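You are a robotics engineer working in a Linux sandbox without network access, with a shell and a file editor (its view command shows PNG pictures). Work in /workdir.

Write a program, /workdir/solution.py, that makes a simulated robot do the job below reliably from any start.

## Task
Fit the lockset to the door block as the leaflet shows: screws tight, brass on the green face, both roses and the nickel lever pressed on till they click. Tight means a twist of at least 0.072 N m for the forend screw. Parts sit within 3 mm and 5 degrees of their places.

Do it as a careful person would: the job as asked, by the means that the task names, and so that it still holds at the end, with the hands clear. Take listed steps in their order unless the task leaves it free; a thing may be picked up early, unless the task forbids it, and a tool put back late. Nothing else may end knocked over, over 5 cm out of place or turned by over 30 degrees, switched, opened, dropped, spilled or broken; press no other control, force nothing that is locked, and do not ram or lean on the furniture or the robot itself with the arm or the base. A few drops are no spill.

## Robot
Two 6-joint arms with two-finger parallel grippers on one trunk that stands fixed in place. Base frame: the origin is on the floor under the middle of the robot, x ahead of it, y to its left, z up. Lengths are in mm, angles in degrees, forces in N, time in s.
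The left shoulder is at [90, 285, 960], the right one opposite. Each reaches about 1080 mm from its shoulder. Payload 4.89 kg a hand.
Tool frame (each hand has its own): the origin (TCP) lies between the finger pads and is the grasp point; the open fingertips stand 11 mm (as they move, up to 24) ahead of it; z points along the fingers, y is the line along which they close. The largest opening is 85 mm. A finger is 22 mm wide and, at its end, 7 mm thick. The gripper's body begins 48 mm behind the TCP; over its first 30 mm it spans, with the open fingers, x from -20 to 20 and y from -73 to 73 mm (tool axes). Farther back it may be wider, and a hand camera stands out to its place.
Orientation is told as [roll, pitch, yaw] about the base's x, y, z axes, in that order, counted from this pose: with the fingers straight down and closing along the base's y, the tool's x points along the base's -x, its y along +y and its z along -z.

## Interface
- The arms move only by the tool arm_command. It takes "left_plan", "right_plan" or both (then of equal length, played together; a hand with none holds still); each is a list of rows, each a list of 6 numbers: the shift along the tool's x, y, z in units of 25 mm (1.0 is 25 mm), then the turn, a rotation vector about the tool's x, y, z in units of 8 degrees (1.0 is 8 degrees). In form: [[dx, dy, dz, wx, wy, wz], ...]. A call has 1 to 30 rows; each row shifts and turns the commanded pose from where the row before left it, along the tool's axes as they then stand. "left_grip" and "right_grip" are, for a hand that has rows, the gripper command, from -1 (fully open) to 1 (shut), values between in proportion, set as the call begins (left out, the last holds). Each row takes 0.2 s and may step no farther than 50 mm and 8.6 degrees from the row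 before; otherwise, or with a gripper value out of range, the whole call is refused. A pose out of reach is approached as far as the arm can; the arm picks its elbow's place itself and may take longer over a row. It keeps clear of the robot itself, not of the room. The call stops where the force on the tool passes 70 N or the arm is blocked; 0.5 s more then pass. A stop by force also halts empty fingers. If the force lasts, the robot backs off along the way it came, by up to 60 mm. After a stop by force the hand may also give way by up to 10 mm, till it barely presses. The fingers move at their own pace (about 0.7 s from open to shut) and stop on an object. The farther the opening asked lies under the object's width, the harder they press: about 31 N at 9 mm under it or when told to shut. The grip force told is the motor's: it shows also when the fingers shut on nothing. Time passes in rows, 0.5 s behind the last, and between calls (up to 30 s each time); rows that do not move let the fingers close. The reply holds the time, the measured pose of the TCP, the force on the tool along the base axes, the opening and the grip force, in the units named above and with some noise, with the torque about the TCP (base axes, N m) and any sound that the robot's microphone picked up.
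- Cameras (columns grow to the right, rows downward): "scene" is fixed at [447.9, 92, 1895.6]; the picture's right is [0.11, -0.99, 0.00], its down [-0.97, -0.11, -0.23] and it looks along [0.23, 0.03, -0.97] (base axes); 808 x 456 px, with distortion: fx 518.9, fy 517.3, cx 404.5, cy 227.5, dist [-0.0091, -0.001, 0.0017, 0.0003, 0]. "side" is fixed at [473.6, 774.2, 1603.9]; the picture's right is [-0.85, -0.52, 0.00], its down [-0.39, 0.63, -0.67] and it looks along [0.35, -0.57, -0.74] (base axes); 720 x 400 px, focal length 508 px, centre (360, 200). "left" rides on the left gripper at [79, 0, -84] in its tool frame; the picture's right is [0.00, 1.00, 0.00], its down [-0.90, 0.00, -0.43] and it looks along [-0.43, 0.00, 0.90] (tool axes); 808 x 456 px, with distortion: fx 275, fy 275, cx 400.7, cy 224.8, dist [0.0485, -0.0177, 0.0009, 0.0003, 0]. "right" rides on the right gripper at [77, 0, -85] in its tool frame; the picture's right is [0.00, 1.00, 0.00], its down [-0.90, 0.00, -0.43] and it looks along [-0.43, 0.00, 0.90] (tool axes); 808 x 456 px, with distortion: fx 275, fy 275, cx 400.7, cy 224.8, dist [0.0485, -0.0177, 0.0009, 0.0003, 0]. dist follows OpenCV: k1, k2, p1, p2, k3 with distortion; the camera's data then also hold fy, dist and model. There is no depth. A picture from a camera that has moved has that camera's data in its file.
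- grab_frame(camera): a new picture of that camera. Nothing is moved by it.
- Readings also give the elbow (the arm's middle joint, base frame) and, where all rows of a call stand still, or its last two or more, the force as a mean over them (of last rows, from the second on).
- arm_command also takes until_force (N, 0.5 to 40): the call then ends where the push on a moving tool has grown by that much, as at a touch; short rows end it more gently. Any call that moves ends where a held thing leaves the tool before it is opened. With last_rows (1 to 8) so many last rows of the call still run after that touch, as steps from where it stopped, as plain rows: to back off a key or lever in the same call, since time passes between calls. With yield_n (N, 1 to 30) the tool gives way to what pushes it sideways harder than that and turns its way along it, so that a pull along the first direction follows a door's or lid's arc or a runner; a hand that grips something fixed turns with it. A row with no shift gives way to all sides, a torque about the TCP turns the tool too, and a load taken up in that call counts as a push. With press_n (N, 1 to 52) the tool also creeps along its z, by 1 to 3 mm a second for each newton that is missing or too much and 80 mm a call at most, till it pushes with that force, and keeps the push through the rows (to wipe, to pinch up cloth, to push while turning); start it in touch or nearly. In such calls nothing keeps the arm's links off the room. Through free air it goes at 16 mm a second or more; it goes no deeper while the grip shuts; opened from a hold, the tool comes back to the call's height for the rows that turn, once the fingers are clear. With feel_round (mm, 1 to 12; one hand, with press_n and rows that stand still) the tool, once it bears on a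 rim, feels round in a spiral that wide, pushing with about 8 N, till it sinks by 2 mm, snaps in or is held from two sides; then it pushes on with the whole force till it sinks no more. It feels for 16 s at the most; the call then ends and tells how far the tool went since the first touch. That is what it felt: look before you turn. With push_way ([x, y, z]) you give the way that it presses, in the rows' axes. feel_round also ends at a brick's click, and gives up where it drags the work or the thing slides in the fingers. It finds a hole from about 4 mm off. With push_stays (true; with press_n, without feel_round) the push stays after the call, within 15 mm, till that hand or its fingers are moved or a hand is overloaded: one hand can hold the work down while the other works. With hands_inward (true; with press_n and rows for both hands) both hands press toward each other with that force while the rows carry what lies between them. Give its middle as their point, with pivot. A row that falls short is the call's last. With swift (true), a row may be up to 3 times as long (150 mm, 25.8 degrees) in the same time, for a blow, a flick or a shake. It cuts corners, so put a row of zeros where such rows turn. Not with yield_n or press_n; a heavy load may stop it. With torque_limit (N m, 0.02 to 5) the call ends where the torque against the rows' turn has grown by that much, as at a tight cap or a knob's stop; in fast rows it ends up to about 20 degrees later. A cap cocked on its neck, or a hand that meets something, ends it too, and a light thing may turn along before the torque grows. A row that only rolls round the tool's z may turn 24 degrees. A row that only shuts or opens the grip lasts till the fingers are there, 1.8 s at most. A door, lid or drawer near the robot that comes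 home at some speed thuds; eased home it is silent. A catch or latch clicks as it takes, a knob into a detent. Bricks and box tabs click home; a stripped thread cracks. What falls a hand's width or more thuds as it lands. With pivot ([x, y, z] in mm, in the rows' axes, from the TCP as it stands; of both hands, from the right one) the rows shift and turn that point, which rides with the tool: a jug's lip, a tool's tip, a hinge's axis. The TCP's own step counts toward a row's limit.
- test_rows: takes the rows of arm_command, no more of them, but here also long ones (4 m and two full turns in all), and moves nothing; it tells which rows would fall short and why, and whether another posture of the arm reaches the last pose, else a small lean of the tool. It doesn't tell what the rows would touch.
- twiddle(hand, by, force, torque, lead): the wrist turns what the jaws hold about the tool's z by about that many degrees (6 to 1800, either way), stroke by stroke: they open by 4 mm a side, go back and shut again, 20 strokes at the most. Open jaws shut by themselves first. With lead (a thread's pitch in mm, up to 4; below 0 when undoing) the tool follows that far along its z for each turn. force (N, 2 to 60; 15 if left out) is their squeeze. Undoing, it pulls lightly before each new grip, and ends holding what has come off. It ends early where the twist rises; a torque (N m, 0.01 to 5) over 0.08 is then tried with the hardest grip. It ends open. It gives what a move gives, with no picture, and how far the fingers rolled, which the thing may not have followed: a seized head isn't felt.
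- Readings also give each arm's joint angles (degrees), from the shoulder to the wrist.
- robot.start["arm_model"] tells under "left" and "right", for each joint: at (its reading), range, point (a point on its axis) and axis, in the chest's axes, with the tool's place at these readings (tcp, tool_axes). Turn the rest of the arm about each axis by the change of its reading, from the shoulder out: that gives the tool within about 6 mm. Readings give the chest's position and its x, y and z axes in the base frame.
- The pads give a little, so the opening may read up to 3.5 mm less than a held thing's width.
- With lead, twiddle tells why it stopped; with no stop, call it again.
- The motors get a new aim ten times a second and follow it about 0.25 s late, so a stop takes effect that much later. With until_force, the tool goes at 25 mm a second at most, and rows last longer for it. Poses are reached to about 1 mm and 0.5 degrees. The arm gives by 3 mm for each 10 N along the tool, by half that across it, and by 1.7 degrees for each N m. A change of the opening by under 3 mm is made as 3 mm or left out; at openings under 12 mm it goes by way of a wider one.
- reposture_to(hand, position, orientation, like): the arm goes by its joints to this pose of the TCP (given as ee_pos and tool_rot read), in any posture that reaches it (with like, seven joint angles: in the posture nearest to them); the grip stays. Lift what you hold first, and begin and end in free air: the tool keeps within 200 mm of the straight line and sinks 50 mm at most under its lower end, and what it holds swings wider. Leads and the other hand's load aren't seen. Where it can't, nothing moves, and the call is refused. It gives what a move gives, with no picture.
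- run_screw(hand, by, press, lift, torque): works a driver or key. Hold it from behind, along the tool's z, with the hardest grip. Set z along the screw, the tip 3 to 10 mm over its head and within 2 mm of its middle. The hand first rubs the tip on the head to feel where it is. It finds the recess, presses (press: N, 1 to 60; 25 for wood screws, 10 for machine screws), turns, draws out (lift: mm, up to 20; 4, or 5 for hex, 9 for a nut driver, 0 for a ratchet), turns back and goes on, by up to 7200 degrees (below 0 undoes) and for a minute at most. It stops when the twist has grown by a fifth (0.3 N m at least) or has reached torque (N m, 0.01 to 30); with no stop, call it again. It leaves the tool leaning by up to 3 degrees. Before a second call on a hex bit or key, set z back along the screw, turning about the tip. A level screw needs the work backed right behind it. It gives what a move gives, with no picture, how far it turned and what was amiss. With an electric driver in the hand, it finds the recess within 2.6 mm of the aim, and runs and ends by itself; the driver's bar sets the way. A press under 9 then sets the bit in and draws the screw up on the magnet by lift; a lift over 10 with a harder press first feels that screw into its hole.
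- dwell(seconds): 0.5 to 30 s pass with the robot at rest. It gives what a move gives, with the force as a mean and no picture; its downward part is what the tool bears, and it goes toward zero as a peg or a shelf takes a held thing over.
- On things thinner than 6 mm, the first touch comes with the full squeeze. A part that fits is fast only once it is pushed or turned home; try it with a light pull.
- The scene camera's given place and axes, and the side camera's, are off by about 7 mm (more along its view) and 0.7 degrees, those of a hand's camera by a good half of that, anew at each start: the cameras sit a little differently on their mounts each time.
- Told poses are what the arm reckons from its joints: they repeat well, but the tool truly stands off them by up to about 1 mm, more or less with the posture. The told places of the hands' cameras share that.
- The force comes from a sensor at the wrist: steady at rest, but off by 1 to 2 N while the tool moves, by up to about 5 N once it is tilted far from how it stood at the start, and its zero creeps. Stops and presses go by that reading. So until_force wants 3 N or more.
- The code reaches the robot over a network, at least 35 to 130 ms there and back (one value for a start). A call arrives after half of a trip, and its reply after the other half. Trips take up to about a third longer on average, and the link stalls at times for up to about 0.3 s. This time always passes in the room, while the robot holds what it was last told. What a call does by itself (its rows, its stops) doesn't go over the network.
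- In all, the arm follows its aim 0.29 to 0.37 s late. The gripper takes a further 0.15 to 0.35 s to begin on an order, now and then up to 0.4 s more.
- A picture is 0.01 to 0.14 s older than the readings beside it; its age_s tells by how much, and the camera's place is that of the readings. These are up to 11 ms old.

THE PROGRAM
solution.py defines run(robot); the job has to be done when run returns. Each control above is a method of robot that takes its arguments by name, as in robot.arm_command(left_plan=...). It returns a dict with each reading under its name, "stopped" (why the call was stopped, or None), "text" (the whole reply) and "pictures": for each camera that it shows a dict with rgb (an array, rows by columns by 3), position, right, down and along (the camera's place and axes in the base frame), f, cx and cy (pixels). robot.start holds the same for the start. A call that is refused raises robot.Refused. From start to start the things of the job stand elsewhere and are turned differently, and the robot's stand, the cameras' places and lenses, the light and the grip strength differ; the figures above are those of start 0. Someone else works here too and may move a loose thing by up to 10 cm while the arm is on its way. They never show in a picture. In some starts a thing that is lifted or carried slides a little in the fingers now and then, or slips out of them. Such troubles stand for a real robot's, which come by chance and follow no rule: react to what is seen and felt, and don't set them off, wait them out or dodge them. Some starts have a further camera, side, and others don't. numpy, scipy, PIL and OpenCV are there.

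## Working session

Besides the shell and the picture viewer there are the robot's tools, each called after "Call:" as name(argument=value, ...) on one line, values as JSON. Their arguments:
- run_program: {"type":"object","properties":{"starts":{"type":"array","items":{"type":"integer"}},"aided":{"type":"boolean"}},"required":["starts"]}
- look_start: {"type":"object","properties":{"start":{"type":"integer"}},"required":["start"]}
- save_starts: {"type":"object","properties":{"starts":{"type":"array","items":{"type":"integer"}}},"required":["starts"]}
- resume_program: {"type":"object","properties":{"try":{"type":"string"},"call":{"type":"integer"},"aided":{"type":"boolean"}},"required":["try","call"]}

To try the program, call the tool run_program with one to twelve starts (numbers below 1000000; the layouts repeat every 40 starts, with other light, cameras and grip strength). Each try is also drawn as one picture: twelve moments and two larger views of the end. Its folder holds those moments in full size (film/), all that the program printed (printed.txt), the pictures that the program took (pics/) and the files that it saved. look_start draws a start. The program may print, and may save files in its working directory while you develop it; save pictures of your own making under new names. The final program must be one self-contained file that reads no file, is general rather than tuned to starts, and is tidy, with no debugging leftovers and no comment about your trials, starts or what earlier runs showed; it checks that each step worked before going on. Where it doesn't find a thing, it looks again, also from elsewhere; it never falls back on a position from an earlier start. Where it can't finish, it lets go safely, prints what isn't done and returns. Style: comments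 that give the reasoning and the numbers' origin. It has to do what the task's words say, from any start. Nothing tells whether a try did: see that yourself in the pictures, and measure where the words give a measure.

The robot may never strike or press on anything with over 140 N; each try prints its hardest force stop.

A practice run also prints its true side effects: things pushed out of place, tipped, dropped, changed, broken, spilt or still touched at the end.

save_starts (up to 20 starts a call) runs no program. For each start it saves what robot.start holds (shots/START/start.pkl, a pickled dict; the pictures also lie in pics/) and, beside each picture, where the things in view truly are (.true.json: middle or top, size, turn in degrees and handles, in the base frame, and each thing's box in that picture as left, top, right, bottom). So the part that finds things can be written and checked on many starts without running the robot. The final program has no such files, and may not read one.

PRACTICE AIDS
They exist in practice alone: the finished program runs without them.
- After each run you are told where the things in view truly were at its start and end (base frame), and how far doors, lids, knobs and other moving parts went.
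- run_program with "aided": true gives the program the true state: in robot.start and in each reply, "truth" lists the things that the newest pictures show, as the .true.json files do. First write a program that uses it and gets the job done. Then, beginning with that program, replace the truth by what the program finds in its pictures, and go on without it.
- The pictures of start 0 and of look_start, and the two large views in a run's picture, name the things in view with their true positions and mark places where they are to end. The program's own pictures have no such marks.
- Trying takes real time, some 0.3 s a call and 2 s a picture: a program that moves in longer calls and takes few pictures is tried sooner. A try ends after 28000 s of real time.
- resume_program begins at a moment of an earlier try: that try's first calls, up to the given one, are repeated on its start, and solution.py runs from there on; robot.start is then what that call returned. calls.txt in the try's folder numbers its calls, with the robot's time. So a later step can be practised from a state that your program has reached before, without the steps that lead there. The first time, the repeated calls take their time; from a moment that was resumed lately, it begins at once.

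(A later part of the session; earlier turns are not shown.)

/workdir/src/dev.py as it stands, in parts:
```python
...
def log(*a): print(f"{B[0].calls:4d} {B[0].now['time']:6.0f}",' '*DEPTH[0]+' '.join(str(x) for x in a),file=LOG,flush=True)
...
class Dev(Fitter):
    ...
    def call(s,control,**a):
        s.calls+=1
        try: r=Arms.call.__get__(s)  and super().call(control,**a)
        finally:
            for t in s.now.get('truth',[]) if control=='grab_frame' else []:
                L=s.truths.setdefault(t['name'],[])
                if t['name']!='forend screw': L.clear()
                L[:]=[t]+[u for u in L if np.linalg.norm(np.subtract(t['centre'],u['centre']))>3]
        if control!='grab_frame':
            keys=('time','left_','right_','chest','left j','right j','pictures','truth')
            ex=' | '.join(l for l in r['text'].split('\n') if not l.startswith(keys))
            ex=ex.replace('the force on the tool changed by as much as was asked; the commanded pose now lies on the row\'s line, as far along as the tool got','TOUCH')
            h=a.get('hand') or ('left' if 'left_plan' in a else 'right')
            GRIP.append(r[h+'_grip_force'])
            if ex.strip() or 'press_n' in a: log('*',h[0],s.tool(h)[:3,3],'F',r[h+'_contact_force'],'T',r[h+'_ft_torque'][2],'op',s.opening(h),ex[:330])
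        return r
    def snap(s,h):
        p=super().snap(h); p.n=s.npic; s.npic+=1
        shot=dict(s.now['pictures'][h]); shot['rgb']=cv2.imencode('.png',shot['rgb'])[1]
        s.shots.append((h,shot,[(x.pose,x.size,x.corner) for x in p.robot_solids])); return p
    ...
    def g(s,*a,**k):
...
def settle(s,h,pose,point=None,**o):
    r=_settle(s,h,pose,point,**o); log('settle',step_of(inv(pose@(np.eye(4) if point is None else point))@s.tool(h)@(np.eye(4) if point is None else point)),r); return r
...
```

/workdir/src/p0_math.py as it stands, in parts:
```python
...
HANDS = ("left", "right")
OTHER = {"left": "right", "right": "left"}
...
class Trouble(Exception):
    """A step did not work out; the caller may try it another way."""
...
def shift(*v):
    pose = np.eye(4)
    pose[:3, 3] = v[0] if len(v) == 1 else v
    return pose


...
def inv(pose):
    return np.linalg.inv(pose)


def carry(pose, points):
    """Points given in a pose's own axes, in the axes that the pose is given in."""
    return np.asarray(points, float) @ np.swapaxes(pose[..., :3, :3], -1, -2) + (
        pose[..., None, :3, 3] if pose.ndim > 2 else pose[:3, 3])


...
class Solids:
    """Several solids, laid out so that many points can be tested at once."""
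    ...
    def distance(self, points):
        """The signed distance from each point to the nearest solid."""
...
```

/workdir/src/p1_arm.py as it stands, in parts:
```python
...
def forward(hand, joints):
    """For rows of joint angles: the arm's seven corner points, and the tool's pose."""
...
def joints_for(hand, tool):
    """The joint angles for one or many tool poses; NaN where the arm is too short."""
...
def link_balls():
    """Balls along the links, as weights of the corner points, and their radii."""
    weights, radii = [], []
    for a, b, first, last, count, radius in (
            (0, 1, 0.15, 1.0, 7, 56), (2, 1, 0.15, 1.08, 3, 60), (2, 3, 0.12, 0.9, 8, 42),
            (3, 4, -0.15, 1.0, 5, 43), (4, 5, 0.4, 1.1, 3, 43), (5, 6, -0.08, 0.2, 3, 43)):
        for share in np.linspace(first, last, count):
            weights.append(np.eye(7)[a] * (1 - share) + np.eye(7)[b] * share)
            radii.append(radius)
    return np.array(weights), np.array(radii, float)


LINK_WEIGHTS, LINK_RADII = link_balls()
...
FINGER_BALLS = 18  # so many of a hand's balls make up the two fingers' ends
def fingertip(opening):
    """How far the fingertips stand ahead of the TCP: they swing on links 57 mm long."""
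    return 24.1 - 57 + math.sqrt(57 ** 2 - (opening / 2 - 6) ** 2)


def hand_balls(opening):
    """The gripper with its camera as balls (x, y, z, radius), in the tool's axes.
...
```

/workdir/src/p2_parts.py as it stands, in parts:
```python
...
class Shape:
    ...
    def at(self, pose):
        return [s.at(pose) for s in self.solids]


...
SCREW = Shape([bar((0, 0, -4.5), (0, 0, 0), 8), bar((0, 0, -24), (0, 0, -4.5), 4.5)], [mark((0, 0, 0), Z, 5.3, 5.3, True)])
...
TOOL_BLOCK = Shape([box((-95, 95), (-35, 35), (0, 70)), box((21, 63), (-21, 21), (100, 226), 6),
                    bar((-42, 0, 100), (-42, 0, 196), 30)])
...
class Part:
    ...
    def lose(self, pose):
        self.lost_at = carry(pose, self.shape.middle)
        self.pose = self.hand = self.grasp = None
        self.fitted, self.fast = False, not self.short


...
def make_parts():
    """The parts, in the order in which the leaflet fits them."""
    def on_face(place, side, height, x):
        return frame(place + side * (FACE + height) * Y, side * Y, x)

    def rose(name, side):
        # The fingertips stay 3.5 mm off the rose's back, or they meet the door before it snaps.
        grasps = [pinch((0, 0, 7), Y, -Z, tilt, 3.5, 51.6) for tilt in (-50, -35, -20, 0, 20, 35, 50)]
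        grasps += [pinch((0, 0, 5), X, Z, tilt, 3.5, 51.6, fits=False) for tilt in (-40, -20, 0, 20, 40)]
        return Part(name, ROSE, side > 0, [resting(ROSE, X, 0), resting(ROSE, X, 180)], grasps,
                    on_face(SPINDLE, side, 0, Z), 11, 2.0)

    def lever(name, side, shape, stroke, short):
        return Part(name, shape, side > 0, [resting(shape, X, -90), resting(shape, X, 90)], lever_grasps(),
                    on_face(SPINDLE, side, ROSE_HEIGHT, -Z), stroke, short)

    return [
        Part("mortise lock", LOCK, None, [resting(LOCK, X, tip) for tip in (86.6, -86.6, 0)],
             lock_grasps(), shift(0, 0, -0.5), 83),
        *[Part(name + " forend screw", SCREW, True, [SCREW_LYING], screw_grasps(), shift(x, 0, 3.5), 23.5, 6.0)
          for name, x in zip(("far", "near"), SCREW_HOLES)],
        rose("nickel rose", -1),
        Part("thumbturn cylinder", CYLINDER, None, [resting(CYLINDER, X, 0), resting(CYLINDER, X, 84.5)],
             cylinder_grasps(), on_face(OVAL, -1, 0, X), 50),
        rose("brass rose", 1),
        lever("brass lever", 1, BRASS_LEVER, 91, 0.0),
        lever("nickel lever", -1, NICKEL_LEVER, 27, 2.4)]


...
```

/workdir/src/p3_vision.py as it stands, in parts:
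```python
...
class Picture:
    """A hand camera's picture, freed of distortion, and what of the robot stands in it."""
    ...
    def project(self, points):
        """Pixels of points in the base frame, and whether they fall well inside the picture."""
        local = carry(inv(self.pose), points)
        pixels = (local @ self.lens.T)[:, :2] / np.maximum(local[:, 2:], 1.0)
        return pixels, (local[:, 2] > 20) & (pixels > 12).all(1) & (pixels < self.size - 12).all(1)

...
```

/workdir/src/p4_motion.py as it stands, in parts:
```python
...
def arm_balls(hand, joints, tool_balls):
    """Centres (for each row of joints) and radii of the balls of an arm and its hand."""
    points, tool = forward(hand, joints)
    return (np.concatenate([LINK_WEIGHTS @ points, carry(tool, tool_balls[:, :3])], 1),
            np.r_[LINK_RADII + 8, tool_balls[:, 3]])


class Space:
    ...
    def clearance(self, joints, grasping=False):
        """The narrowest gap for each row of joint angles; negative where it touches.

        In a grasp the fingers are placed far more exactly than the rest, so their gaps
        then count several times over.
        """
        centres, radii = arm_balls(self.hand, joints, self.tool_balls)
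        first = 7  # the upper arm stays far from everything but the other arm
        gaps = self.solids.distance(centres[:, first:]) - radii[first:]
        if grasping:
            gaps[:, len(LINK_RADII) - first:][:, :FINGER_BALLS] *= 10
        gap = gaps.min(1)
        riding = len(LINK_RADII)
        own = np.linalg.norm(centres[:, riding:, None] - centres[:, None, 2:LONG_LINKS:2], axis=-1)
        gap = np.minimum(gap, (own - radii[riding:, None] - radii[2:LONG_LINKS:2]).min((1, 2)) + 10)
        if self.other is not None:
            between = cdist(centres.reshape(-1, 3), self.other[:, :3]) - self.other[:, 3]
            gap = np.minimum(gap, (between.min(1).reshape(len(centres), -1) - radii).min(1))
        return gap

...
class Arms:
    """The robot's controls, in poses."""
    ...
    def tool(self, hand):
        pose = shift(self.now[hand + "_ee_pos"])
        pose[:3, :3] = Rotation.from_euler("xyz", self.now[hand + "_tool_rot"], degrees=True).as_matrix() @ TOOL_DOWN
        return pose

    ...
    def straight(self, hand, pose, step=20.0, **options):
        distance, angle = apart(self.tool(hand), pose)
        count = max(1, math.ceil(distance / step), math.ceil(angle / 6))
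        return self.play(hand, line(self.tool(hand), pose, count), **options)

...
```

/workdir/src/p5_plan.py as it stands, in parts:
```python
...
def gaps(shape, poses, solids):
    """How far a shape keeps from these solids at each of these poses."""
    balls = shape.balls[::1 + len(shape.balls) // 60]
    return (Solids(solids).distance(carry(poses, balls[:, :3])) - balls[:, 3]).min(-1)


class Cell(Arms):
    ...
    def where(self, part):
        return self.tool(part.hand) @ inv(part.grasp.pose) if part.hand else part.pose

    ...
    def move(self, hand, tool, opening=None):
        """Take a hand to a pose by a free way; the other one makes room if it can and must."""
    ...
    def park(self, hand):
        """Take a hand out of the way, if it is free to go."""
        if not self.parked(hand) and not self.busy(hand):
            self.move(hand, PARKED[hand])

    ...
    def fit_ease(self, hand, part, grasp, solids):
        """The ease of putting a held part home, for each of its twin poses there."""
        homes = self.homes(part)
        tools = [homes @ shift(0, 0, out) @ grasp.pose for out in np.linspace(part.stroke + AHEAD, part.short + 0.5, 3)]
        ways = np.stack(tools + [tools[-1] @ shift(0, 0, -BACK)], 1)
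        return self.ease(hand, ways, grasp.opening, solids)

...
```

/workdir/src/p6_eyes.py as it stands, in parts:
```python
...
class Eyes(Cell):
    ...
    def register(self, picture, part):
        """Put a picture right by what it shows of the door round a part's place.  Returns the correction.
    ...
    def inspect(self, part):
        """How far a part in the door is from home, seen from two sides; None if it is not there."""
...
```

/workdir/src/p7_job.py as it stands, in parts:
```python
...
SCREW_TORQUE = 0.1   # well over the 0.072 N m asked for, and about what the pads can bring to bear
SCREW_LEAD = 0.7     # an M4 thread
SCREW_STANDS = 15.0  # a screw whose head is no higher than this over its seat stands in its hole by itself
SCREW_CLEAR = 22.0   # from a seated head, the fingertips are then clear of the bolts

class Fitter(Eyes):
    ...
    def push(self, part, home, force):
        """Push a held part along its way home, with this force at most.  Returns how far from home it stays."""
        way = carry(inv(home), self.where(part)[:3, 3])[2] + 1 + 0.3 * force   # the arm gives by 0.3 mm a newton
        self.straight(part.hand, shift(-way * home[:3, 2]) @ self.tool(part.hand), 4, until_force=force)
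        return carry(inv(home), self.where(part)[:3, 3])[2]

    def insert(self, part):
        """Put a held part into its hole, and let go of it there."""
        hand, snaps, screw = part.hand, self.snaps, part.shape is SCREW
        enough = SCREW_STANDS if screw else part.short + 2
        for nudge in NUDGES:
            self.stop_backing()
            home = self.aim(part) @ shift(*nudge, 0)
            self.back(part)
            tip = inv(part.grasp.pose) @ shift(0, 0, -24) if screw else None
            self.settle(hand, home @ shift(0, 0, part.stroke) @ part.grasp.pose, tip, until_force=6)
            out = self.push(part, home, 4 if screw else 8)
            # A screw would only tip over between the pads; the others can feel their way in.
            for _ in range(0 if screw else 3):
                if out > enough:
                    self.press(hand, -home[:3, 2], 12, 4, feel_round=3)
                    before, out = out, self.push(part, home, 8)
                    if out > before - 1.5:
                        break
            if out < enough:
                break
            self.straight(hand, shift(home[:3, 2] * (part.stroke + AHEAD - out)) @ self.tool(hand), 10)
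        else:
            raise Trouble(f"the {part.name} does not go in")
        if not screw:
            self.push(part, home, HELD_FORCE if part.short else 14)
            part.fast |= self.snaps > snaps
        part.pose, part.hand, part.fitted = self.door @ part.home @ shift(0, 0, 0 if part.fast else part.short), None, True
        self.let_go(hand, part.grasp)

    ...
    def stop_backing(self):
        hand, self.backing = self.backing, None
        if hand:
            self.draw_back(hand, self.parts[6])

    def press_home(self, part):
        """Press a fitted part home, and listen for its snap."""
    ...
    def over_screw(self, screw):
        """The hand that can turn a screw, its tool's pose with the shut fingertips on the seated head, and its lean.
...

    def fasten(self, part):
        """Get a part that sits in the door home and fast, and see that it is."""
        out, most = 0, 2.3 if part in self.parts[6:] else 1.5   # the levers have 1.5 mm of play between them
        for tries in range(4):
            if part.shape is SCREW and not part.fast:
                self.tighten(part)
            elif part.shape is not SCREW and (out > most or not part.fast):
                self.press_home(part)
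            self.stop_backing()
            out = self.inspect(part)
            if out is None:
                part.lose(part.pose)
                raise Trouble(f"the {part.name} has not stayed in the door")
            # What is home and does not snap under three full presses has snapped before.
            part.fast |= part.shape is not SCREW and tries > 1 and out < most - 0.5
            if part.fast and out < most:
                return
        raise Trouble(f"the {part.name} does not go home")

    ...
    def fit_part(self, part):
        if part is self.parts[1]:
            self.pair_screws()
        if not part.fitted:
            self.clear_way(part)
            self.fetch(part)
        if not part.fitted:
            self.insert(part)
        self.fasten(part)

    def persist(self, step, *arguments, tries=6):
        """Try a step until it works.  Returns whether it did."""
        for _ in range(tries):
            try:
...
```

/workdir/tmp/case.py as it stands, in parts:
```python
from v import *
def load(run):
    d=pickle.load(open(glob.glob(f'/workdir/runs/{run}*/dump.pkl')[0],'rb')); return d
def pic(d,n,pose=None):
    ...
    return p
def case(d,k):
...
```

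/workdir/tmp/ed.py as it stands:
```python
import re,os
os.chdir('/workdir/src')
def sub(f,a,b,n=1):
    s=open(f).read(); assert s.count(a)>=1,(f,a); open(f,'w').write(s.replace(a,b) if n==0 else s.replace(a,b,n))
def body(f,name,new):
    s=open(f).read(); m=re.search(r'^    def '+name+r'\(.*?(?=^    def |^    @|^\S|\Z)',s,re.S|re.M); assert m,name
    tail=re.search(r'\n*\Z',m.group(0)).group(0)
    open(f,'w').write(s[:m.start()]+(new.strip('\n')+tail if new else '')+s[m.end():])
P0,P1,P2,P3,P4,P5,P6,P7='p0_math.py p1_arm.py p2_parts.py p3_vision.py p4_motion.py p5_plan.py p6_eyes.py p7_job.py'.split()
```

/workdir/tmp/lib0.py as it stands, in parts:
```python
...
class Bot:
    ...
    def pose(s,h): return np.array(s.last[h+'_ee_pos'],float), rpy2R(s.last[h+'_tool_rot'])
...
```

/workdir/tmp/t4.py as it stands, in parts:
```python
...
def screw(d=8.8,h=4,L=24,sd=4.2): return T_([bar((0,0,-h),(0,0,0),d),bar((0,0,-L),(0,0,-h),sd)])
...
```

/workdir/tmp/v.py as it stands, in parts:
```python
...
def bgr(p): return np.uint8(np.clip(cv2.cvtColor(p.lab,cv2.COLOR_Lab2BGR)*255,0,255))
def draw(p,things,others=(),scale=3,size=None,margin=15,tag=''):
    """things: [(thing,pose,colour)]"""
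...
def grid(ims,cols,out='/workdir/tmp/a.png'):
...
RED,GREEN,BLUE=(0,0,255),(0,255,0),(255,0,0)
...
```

View /workdir/tmp/a.png

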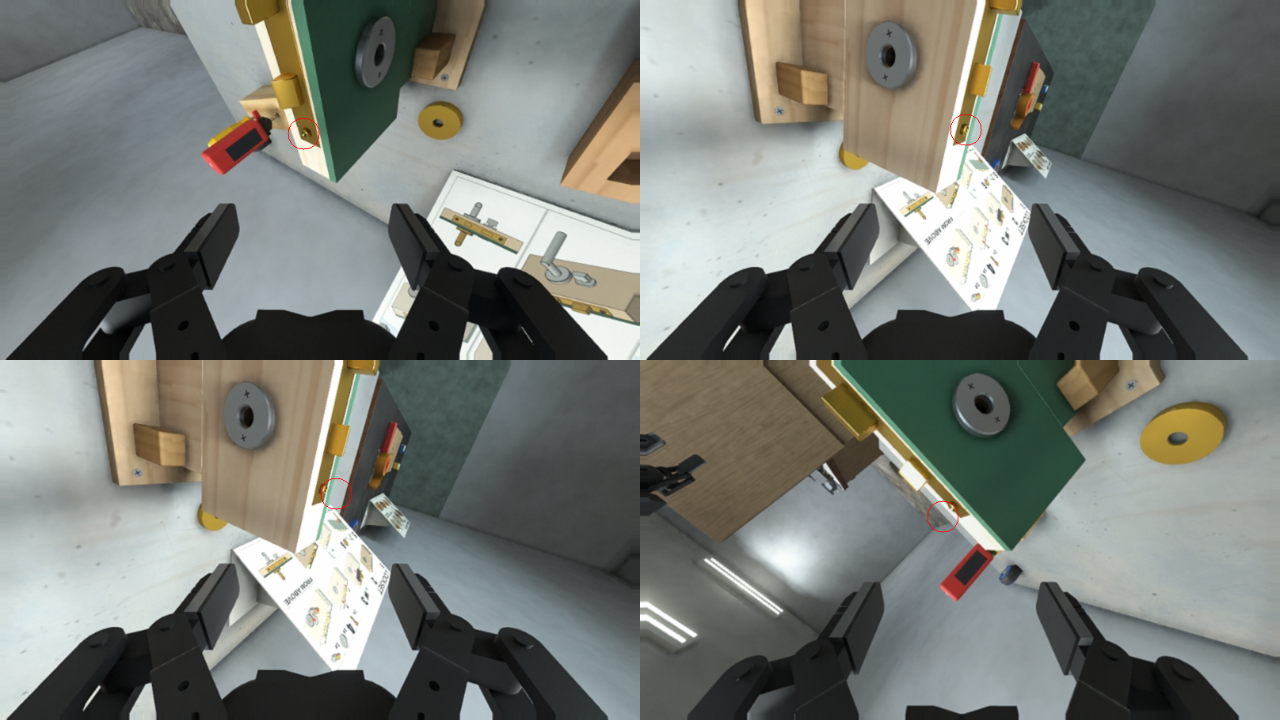

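```bash
cd /workdir/tmp; cat > z3.py <<'E'
from case import *
for k in (1,2,3,4):
    d=load(f'036_start{k}'); P=d['state']['parts'][9][0]
    print(k,P[:3,3],carry(P,[42,0,160]),[ (n,t[0]['centre']) for n,t in d['truths'].items() if 'driver' in n or 'tool' in n][:4])
d=load('036_start2'); 
ims=[cv2.resize(cv2.imread(f),(640,360)) for f in sorted(glob.glob('/workdir/runs/036_start2/film/*'))[5:7]]
d=load('036_start3'); ims+=[cv2.resize(bgr(pic(d,n)),(640,360)) for n in (19,20)]
grid(ims,2)
E
python z3.py; ls ../runs/036_start2/film; grep -n "tool block" ../runs/036_start2/log.txt | head -5; grep -B1 "seek tool block" ../runs/036_start*/log.txt
```

```text
1 [ 978.06 -382.23  719.38] [ 963.52 -341.34  879.  ] [('electric cross screwdriver', [964.0, -339.0, 879.0]), ('cross screwdriver', [990.0, -419.0, 821.0]), ('electric cross screwdriver shaft', [964.0, -339.0, 775.0]), ('tool block', [977.0, -380.0, 755.0])]
2 [ 835.82 -284.95  716.83] [ 843.66 -243.51  876.79] [('electric cross screwdriver', [848.0, -242.0, 879.0]), ('cross screwdriver', [826.0, -326.0, 821.0]), ('electric cross screwdriver shaft', [845.0, -244.0, 775.0]), ('tool block', [835.0, -286.0, 755.0])]
3 [ 932.51 -298.6   719.44] [ 937.96 -255.52  879.06] [('electric cross screwdriver', [937.0, -257.0, 879.0]), ('electric cross screwdriver shaft', [937.0, -257.0, 775.0]), ('cross screwdriver', [924.0, -339.0, 821.0]), ('tool block', [931.0, -299.0, 755.0])]
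4 [ 992.8  -136.2   718.46] [982.41 -94.   878.07] [('electric cross screwdriver', [982.0, -94.0, 879.0]), ('electric cross screwdriver shaft', [983.0, -94.0, 775.0]), ('cross screwdriver', [999.0, -176.0, 821.0]), ('tool block', [991.0, -136.0, 755.0])]
00_0s.png
01_26s.png
02_50s.png
03_73s.png
04_98s.png
05_123s.png
06_167s.png
07_205s.png
08_268s.png
09_319s.png
10_401s.png
11_437s.png
5:  39    103  seek tool block 16 [ 835.8 -284.9  716.8] 
225: 143    391   refit tool block c39 [pic38r pic39r] Fit([ 835.3 -286.7  718.2] 0.65 n419) 
../runs/036_start1/log.txt-  38     98   cand ['0.72@[ 976. -378.]', '0.55@[ 979. -386.]', '0.33@[879.  85.]', '0.30@[880.  85.]']
../runs/036_start1/log.txt:  38     98  seek tool block 16 [ 978.1 -382.2  719.4] 
--
../runs/036_start2/log.txt-  39    103   cand ['0.68@[ 836. -280.]', '0.52@[ 834. -289.]', '0.36@[886. 220.]', '0.30@[840. 216.]']
../runs/036_start2/log.txt:  39    103  seek tool block 16 [ 835.8 -284.9  716.8] 
--
../runs/036_start3/log.txt-  38     91   cand ['0.66@[ 933. -293.]', '0.55@[ 931. -302.]', '0.38@[822. 271.]', '0.35@[819. 270.]']
../runs/036_start3/log.txt:  38     91  seek tool block 16 [ 932.5 -298.6  719.4] 
--
../runs/036_start4/log.txt-  38     89   cand ['0.75@[ 991. -131.]', '0.55@[ 992. -140.]', '0.32@[891. 222.]']
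../runs/036_start4/log.txt:  38     89  seek tool block 16 [ 992.8 -136.2  718.5] 
```

View /workdir/tmp/a.png

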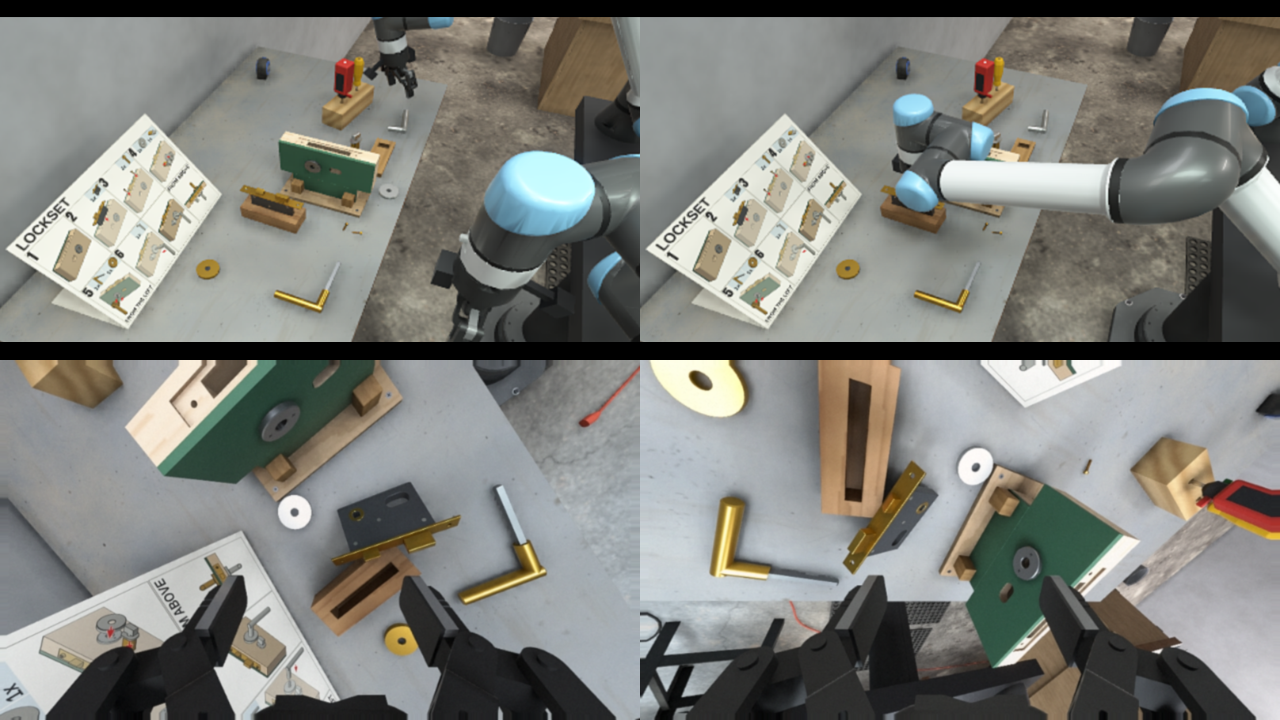

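```bash
cd /workdir/tmp; cat > z3.py <<'E'
from case import *
exec(open('/workdir/src/p4_motion.py').read())
d=load('036_start2'); P=d['state']['parts'][9][0]
print([ (n,t[0]) for n,t in d['truths'].items() if 'driver' in n or 'tool' in n][:4])
p=pic(d,29); T=p.told@inv(d['state']['lenses']['right']); T=shift(np.array([866.2,-102.2,744.4])-T[:3,3])@T
q=joints_for('right',T); print(q); pts=forward('right',q)[0][0]; print(pts)
c,r=arm_balls('right',q,hand_balls(9)); g=Solids(TOOL_BLOCK.at(P)).distance(c[0])-r; print(g[:30])
L=np.linspace(pts[2],pts[3],40); print(Solids(TOOL_BLOCK.at(P)).distance(L).min(),Solids(TOOL_BLOCK.at(P)).distance(L).argmin()/39)
ims=[]
for n in range(43):
    p=pic(d,n); 
    if p.project(carry(P,[[42,0,226],[42,0,100]]))[1].all() and np.linalg.norm(p.pose[:3,3]-carry(P,[42,0,160]))<450: ims.append(draw(p,[(TOOL_BLOCK,P,GREEN)],size=(320,320),margin=25,tag=str(n)))
grid(ims[:8],4)
E
python z3.py
```

```text
[('electric cross screwdriver', {'name': 'electric cross screwdriver', 'centre': [848.0, -242.0, 879.0], 'size': [42.0, 42.0, 134.0], 'yaw': -69.0, 'tilt': 2, 'foot_top_z': [811.0, 947.0]}), ('cross screwdriver', {'name': 'cross screwdriver', 'centre': [826.0, -326.0, 821.0], 'size': [32.0, 28.0, 190.0], 'yaw': -103.0, 'tilt': 1, 'foot_top_z': [726.0, 916.0]}), ('electric cross screwdriver shaft', {'name': 'electric cross screwdriver shaft', 'centre': [845.0, -244.0, 775.0], 'moves': 'turns', 'axis': [0.03, 0.02, 1.0], 'pivot': [844.0, -245.0, 726.0], 'now': -50.1, 'shut_open': [0.0, 360.0]}), ('tool block', {'name': 'tool block', 'centre': [835.0, -286.0, 755.0], 'size': [190.0, 70.0, 70.0], 'yaw': -103.0, 'tilt': 0, 'foot_top_z': [720.0, 790.0]})]
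[ 11.42  62.99  54.34 123.72  85.76 -34.08]
[[  32.68 -284.73  960.  ]
 [ 403.82 -209.76 1153.03]
 [ 429.75 -338.17 1153.03]
 [ 771.13 -269.21  973.1 ]
 [ 745.98 -144.73  973.1 ]
 [ 843.39 -125.05  984.24]
 [ 866.2  -102.2   744.4 ]]
[662.72 615.3  569.64 523.3  479.68 439.49 403.61 382.49 388.63 402.53 353.19 309.52 265.84 222.17 178.5  134.84  91.18  47.55  11.19   8.78  21.29  38.78  64.79  49.37  47.2   56.31  60.05  49.23
  49.08  90.92]
58.453823 1.0
```

View /workdir/tmp/a.png

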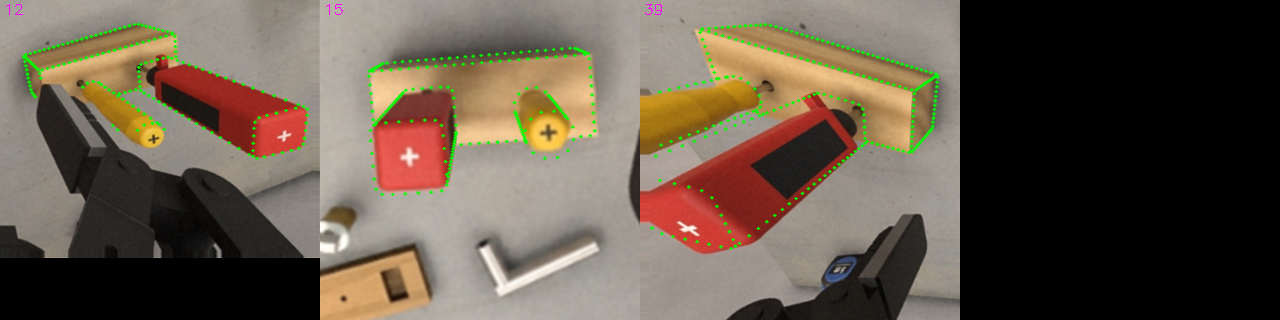

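```bash
cd /workdir/tmp; cat > z4.py <<'E'
from case import *
exec(open('/workdir/src/p4_motion.py').read())
ims=[]
for k,cam in ((0,'scene'),(0,'side'),(2,'scene'),(2,'side'),(5,'scene'),(7,'scene'),(9,'side'),(11,'scene')):
    S=pickle.load(open(f'/workdir/shots/{k}/start.pkl','rb'))
    if cam not in S['pictures']: continue
    p=Picture('left',S['pictures'][cam],[])
    for h in HANDS:
        q=np.delete(np.array(S[h+'_joint angles']),2); c,r=arm_balls(h,q,hand_balls(85)); c=c[0]
        r[:len(LINK_RADII)]-=8
        u,ok=p.project(c); depth=carry(inv(p.pose),c)[:,2]
        if not ok[18:29].all(): continue
        m=u[18:29].mean(0); s=depth[20]/p.lens[0,0]*0.85
        im=cv2.warpAffine(bgr(p),np.float32([[s,0,200-m[0]*s],[0,s,200-m[1]*s]]),(400,400),flags=cv2.INTER_CUBIC)
        mask=np.zeros((400,400),np.uint8)
        for a,b,dd in zip(u,r,depth):
            if dd>100: cv2.circle(mask,tuple(np.int32((a-m)*s+200)),int(b*p.lens[0,0]/dd*s),255,-1)
        cv2.drawContours(im,cv2.findContours(mask,cv2.RETR_LIST,cv2.CHAIN_APPROX_NONE)[0],-1,RED,1); ims.append(im)
grid(ims[:6],3)
E
python z4.py
```

```text
(no output)
```

View /workdir/tmp/a.png

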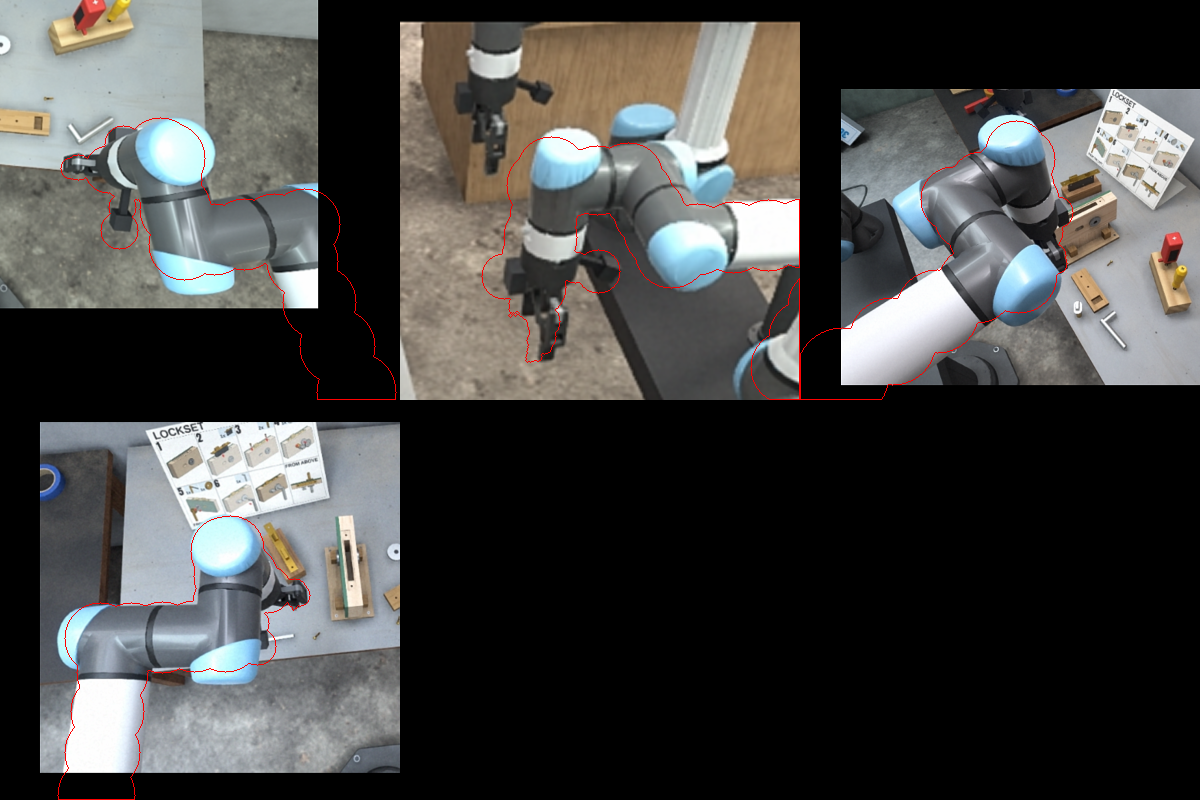

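```bash
cd /workdir/tmp; cat > e2.py <<'E'
from ed import *
sub(P1,'''(2, 1, 0.15, 1.08, 3, 60), (2, 3, 0.12, 0.9, 8, 42),
            (3, 4, -0.15, 1.0, 5, 43), (4, 5, 0.4, 1.1, 3, 43), (5, 6, -0.08, 0.2, 3, 43)):''','''(2, 1, 0.1, 1.25, 3, 62), (2, 3, 0.12, 0.9, 8, 42),
            (3, 4, -0.33, 0.7, 5, 44), (4, 5, -0.35, 0.75, 4, 44), (5, 6, -0.14, 0.2, 4, 44)):''')
sub(P4,'''        In a grasp the fingers are placed far more exactly than the rest, so their gaps
        then count several times over.''','''        In a grasp the fingers are placed far more exactly than the rest, so their gaps
        then count several times over, and those of the links less than half.''')
sub(P4,'''        if grasping:
            gaps[:, len(LINK_RADII) - first:][:, :FINGER_BALLS] *= 10
        gap = gaps.min(1)
        riding = len(LINK_RADII)
''','''        riding = len(LINK_RADII)
        if grasping:
            links, fingers, _ = np.split(gaps, [riding - first, riding - first + FINGER_BALLS], axis=1)
            links[links > 0] *= 0.4
            fingers *= 10
        gap = gaps.min(1)
''')
sub(P2,"shift(x, 0, 3.5), 23.5, 6.0)","shift(x, 0, 3.5), 23.5, 10.0)")
sub(P5,"part.short + 0.5, 3)]","part.short + 3, 3)]")
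sub(P7,'SCREW_STANDS = 15.0  # a screw whose head is no higher than this over its seat stands in its hole by itself\n','')
sub(P7,"enough = SCREW_STANDS if screw else part.short + 2","enough = part.short + (5 if screw else 2)")
sub(P7,"""        way = carry(inv(home), self.where(part)[:3, 3])[2] + 1 + 0.3 * force   # the arm gives by 0.3 mm a newton
""","""        # The arm gives by 0.3 mm a newton.  A screw only has to stand in its hole: it sinks on by itself.
        end = part.short if part.shape is SCREW else -1 - 0.3 * force
        way = carry(inv(home), self.where(part)[:3, 3])[2] - end
""")
body(P7,'tighten','''
    def feel_screw(self, screw):
        """Bring a hand over a screw's hole.  Returns the hand, the tool's pose at the seat, and its lean."""
        hand, seat, lean = self.over_screw(screw)
        self.park(OTHER[hand])
        self.move(hand, seat @ shift(0, 0, -SCREW_CLEAR), 30)
        return hand, inv(self.register(self.snap(hand), screw)) @ seat, lean

    def feel_head(self, hand, seat):
        """How high a screw's head stands over its seat, as the shut fingertips feel it: -4 on the bare forend."""
        self.move(hand, seat @ shift(0, 0, -SCREW_CLEAR), 0)
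        self.settle(hand, seat @ shift(0, 0, -12), until_force=5)
        self.straight(hand, seat @ shift(0, 0, 4), 2, until_force=4)
        out = -carry(inv(seat), self.tool(hand)[:3, 3])[2]
        self.straight(hand, seat @ shift(0, 0, -out - 2), opening=18)
        return out

    def tighten(self, screw):
        """Turn a screw in with the fingertips until its head is down and the twist has risen, twice running."""
        hand, seat, lean = self.feel_screw(screw)
        # The pads take the head, 4 mm high, as deep as leaves their corners, 17 mm out, clear of the forend.
        depth = 3.0 - 17 * math.sin(math.radians(lean)) - fingertip(8.8) + fingertip(0)
        twists = 0
        for _ in range(9):
            out = self.feel_head(hand, seat)
            if out < -2:
                break
            self.settle(hand, seat @ shift(0, 0, depth - max(out, 0)), until_force=5)
            stopped = self.call("twiddle", hand=hand, by=120 if twists else 900, force=45 if twists else 15,
                                torque=SCREW_TORQUE, lead=SCREW_LEAD)["stopped"]
            twists = twists + 1 if "twist" in str(stopped) else 0
            if twists > 1 and out < 1.3:
                screw.pose, screw.fast = self.door @ screw.home, True
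                break
            self.straight(hand, self.tool(hand) @ shift(0, 0, -10))
        self.straight(hand, self.tool(hand) @ shift(0, 0, -SCREW_CLEAR))
        if out < -2:
            screw.lose(screw.pose)
        if not screw.fast:
            raise Trouble(f"the {screw.name} " + ("does not get tight" if screw.fitted else "is not in its hole"))
''')
body(P7,'fasten','''
    def fasten(self, part):
        """Get a part that sits in the door home and fast, and see that it is."""
        out, most = 0, 2.3 if part in self.parts[6:] else 1.5   # the levers have 1.5 mm of play between them
        for tries in range(4):
            if out > most or not part.fast:
                self.press_home(part)
            self.stop_backing()
            out = self.inspect(part)
            if out is None:
                part.lose(part.pose)
                raise Trouble(f"the {part.name} has not stayed in the door")
            # What is home and does not snap under three full presses has snapped before.
            part.fast |= tries > 1 and out < most - 0.5
            if part.fast and out < most:
                return
        raise Trouble(f"the {part.name} does not go home")
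''')
sub(P7,"""            self.insert(part)
        self.fasten(part)
""","""            self.insert(part)
        if part.shape is not SCREW:
            self.fasten(part)
        elif not part.fast:
            self.tighten(part)
""")
sub('dev.py',"""        try: r=Arms.call.__get__(s)  and super().call(control,**a)
""","""        try: r=super().call(control,**a)
        except Trouble as e:
            h=a.get('hand') or ('left' if 'left_plan' in a else 'right'); log('!! SLIP?',h,s.tool(h)[:3,3],'door',carry(inv(s.door),s.tool(h)[:3,3]),s.now.get('stopped'),s.now.get('heard'),[l[:40] for l in s.now['text'].split('\\n') if 'row' in l],len(a.get(h+'_plan',[]))); raise
""")
E
python e2.py; cat pl.py | head -50
```

```text
from v import *
import v
for f in ('p4_motion','p5_plan'): exec(compile(open(f'/workdir/src/{f}.py').read(),f'/workdir/src/{f}.py','exec'))
from t4 import lever_pose
LAY=pickle.load(open('layouts.pkl','rb'))
class R_:
    def __init__(s,k): s.start=pickle.load(open(f'/workdir/shots/{k}/start.pkl','rb'))
def setup(k):
    D,T=LAY[k]
    b=Cell(R_(k)); b.door=D; b.unknown=0; at=lambda t,z,dy=0: shift(*t['centre'][:2],z)@turn(Z,t['yaw']+dy)
    P=b.parts; F=b.furniture
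    P[0].pose=at(T['mortise lock'][0],810.8,90); F[2].pose=at(T['mortise lock'][0],720,90)
    for p,t in zip(P[1:3],T['forend screw']): p.pose=at(t,720,SY)@p.rests[0]@shift(0,0,12); p.pose[2,3]=720+p.rests[0][2,3]
    P[3].pose=at(T['nickel rose'][0],720); P[5].pose=at(T['brass rose'][0],720); P[4].pose=at(T['thumbturn cylinder'][0],766,90)
    for p,br in ((P[6],1),(P[7],0)): t=T[p.name][0]; p.pose=lever_pose(t['centre'],t['yaw'],br)
    F[0].pose=at(T['leaflet'][0],720,90)@shift(-96,0,0) if 'leaflet' in T else D@shift(245,250,-180)
    t=T.get('electric cross screwdriver',[None])[0]
    if t: F[1].pose=at(t,720,180)@shift(-42,0,0)
    F[3].pose=at(T['drilled block'][0],720) if 'drilled block' in T else D@shift(-90,-180,-180)@turn(Z,90)
    return b
SY=0
if __name__=='__main__':
  for k in [int(a) for a in sys.argv[1:]]:
    b=setup(k); out=f'{k}:'; t0=time.time(); blk=b.furniture[2]
    for i,p in enumerate(b.parts):
        if i==6:
            old=blk.pose; goals,cost=b.near(old,160,3000); ok=gaps(blk.shape,goals,b.sweep(p))>6
            if gaps(blk.shape,old[None],b.sweep(p))[0]<4:
                try: h,g,tw,goal=b.shove(blk,goals[ok],cost[ok]/5); out+=f' [blk {h[0]} {apart(old,goal)[0]:.0f},{apart(old,goal)[1]:.0f}]'; blk.pose=goal
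                except NoWay: out+=' [blk NOWAY]'
        if i==7: p.fitters=('right',)
        w,ch=b.chain(p)
        out+=f" {i}"+(''.join(s[0][0] for s in ch)+f'{w:.0f}' if ch else f"NONE({len(b.picks(p,p.pose,b.solids(p)))})")
        p.pose=b.homes(p)[0]; p.fitted=True
        if i in (3,5): out+=f"p{max(b.presses(p,h)[0] for h in HANDS):.0f}"
        if i==6 and apart(old,blk.pose)[0]>40:
            goals,cost=b.near(old,38,600)
            try: h,g,tw,goal=b.shove(blk,goals,cost/5); out+=f' [back {h[0]} {apart(old,goal)[0]:.0f}]'; blk.pose=goal
            except NoWay: out+=' [back NOWAY]'
    out+=f" P{b.presses(b.parts[6],'left')[0]:.0f},{b.presses(b.parts[7],'right')[0]:.0f}"
    print(out,f'{time.time()-t0:.0f}s',flush=True)
```

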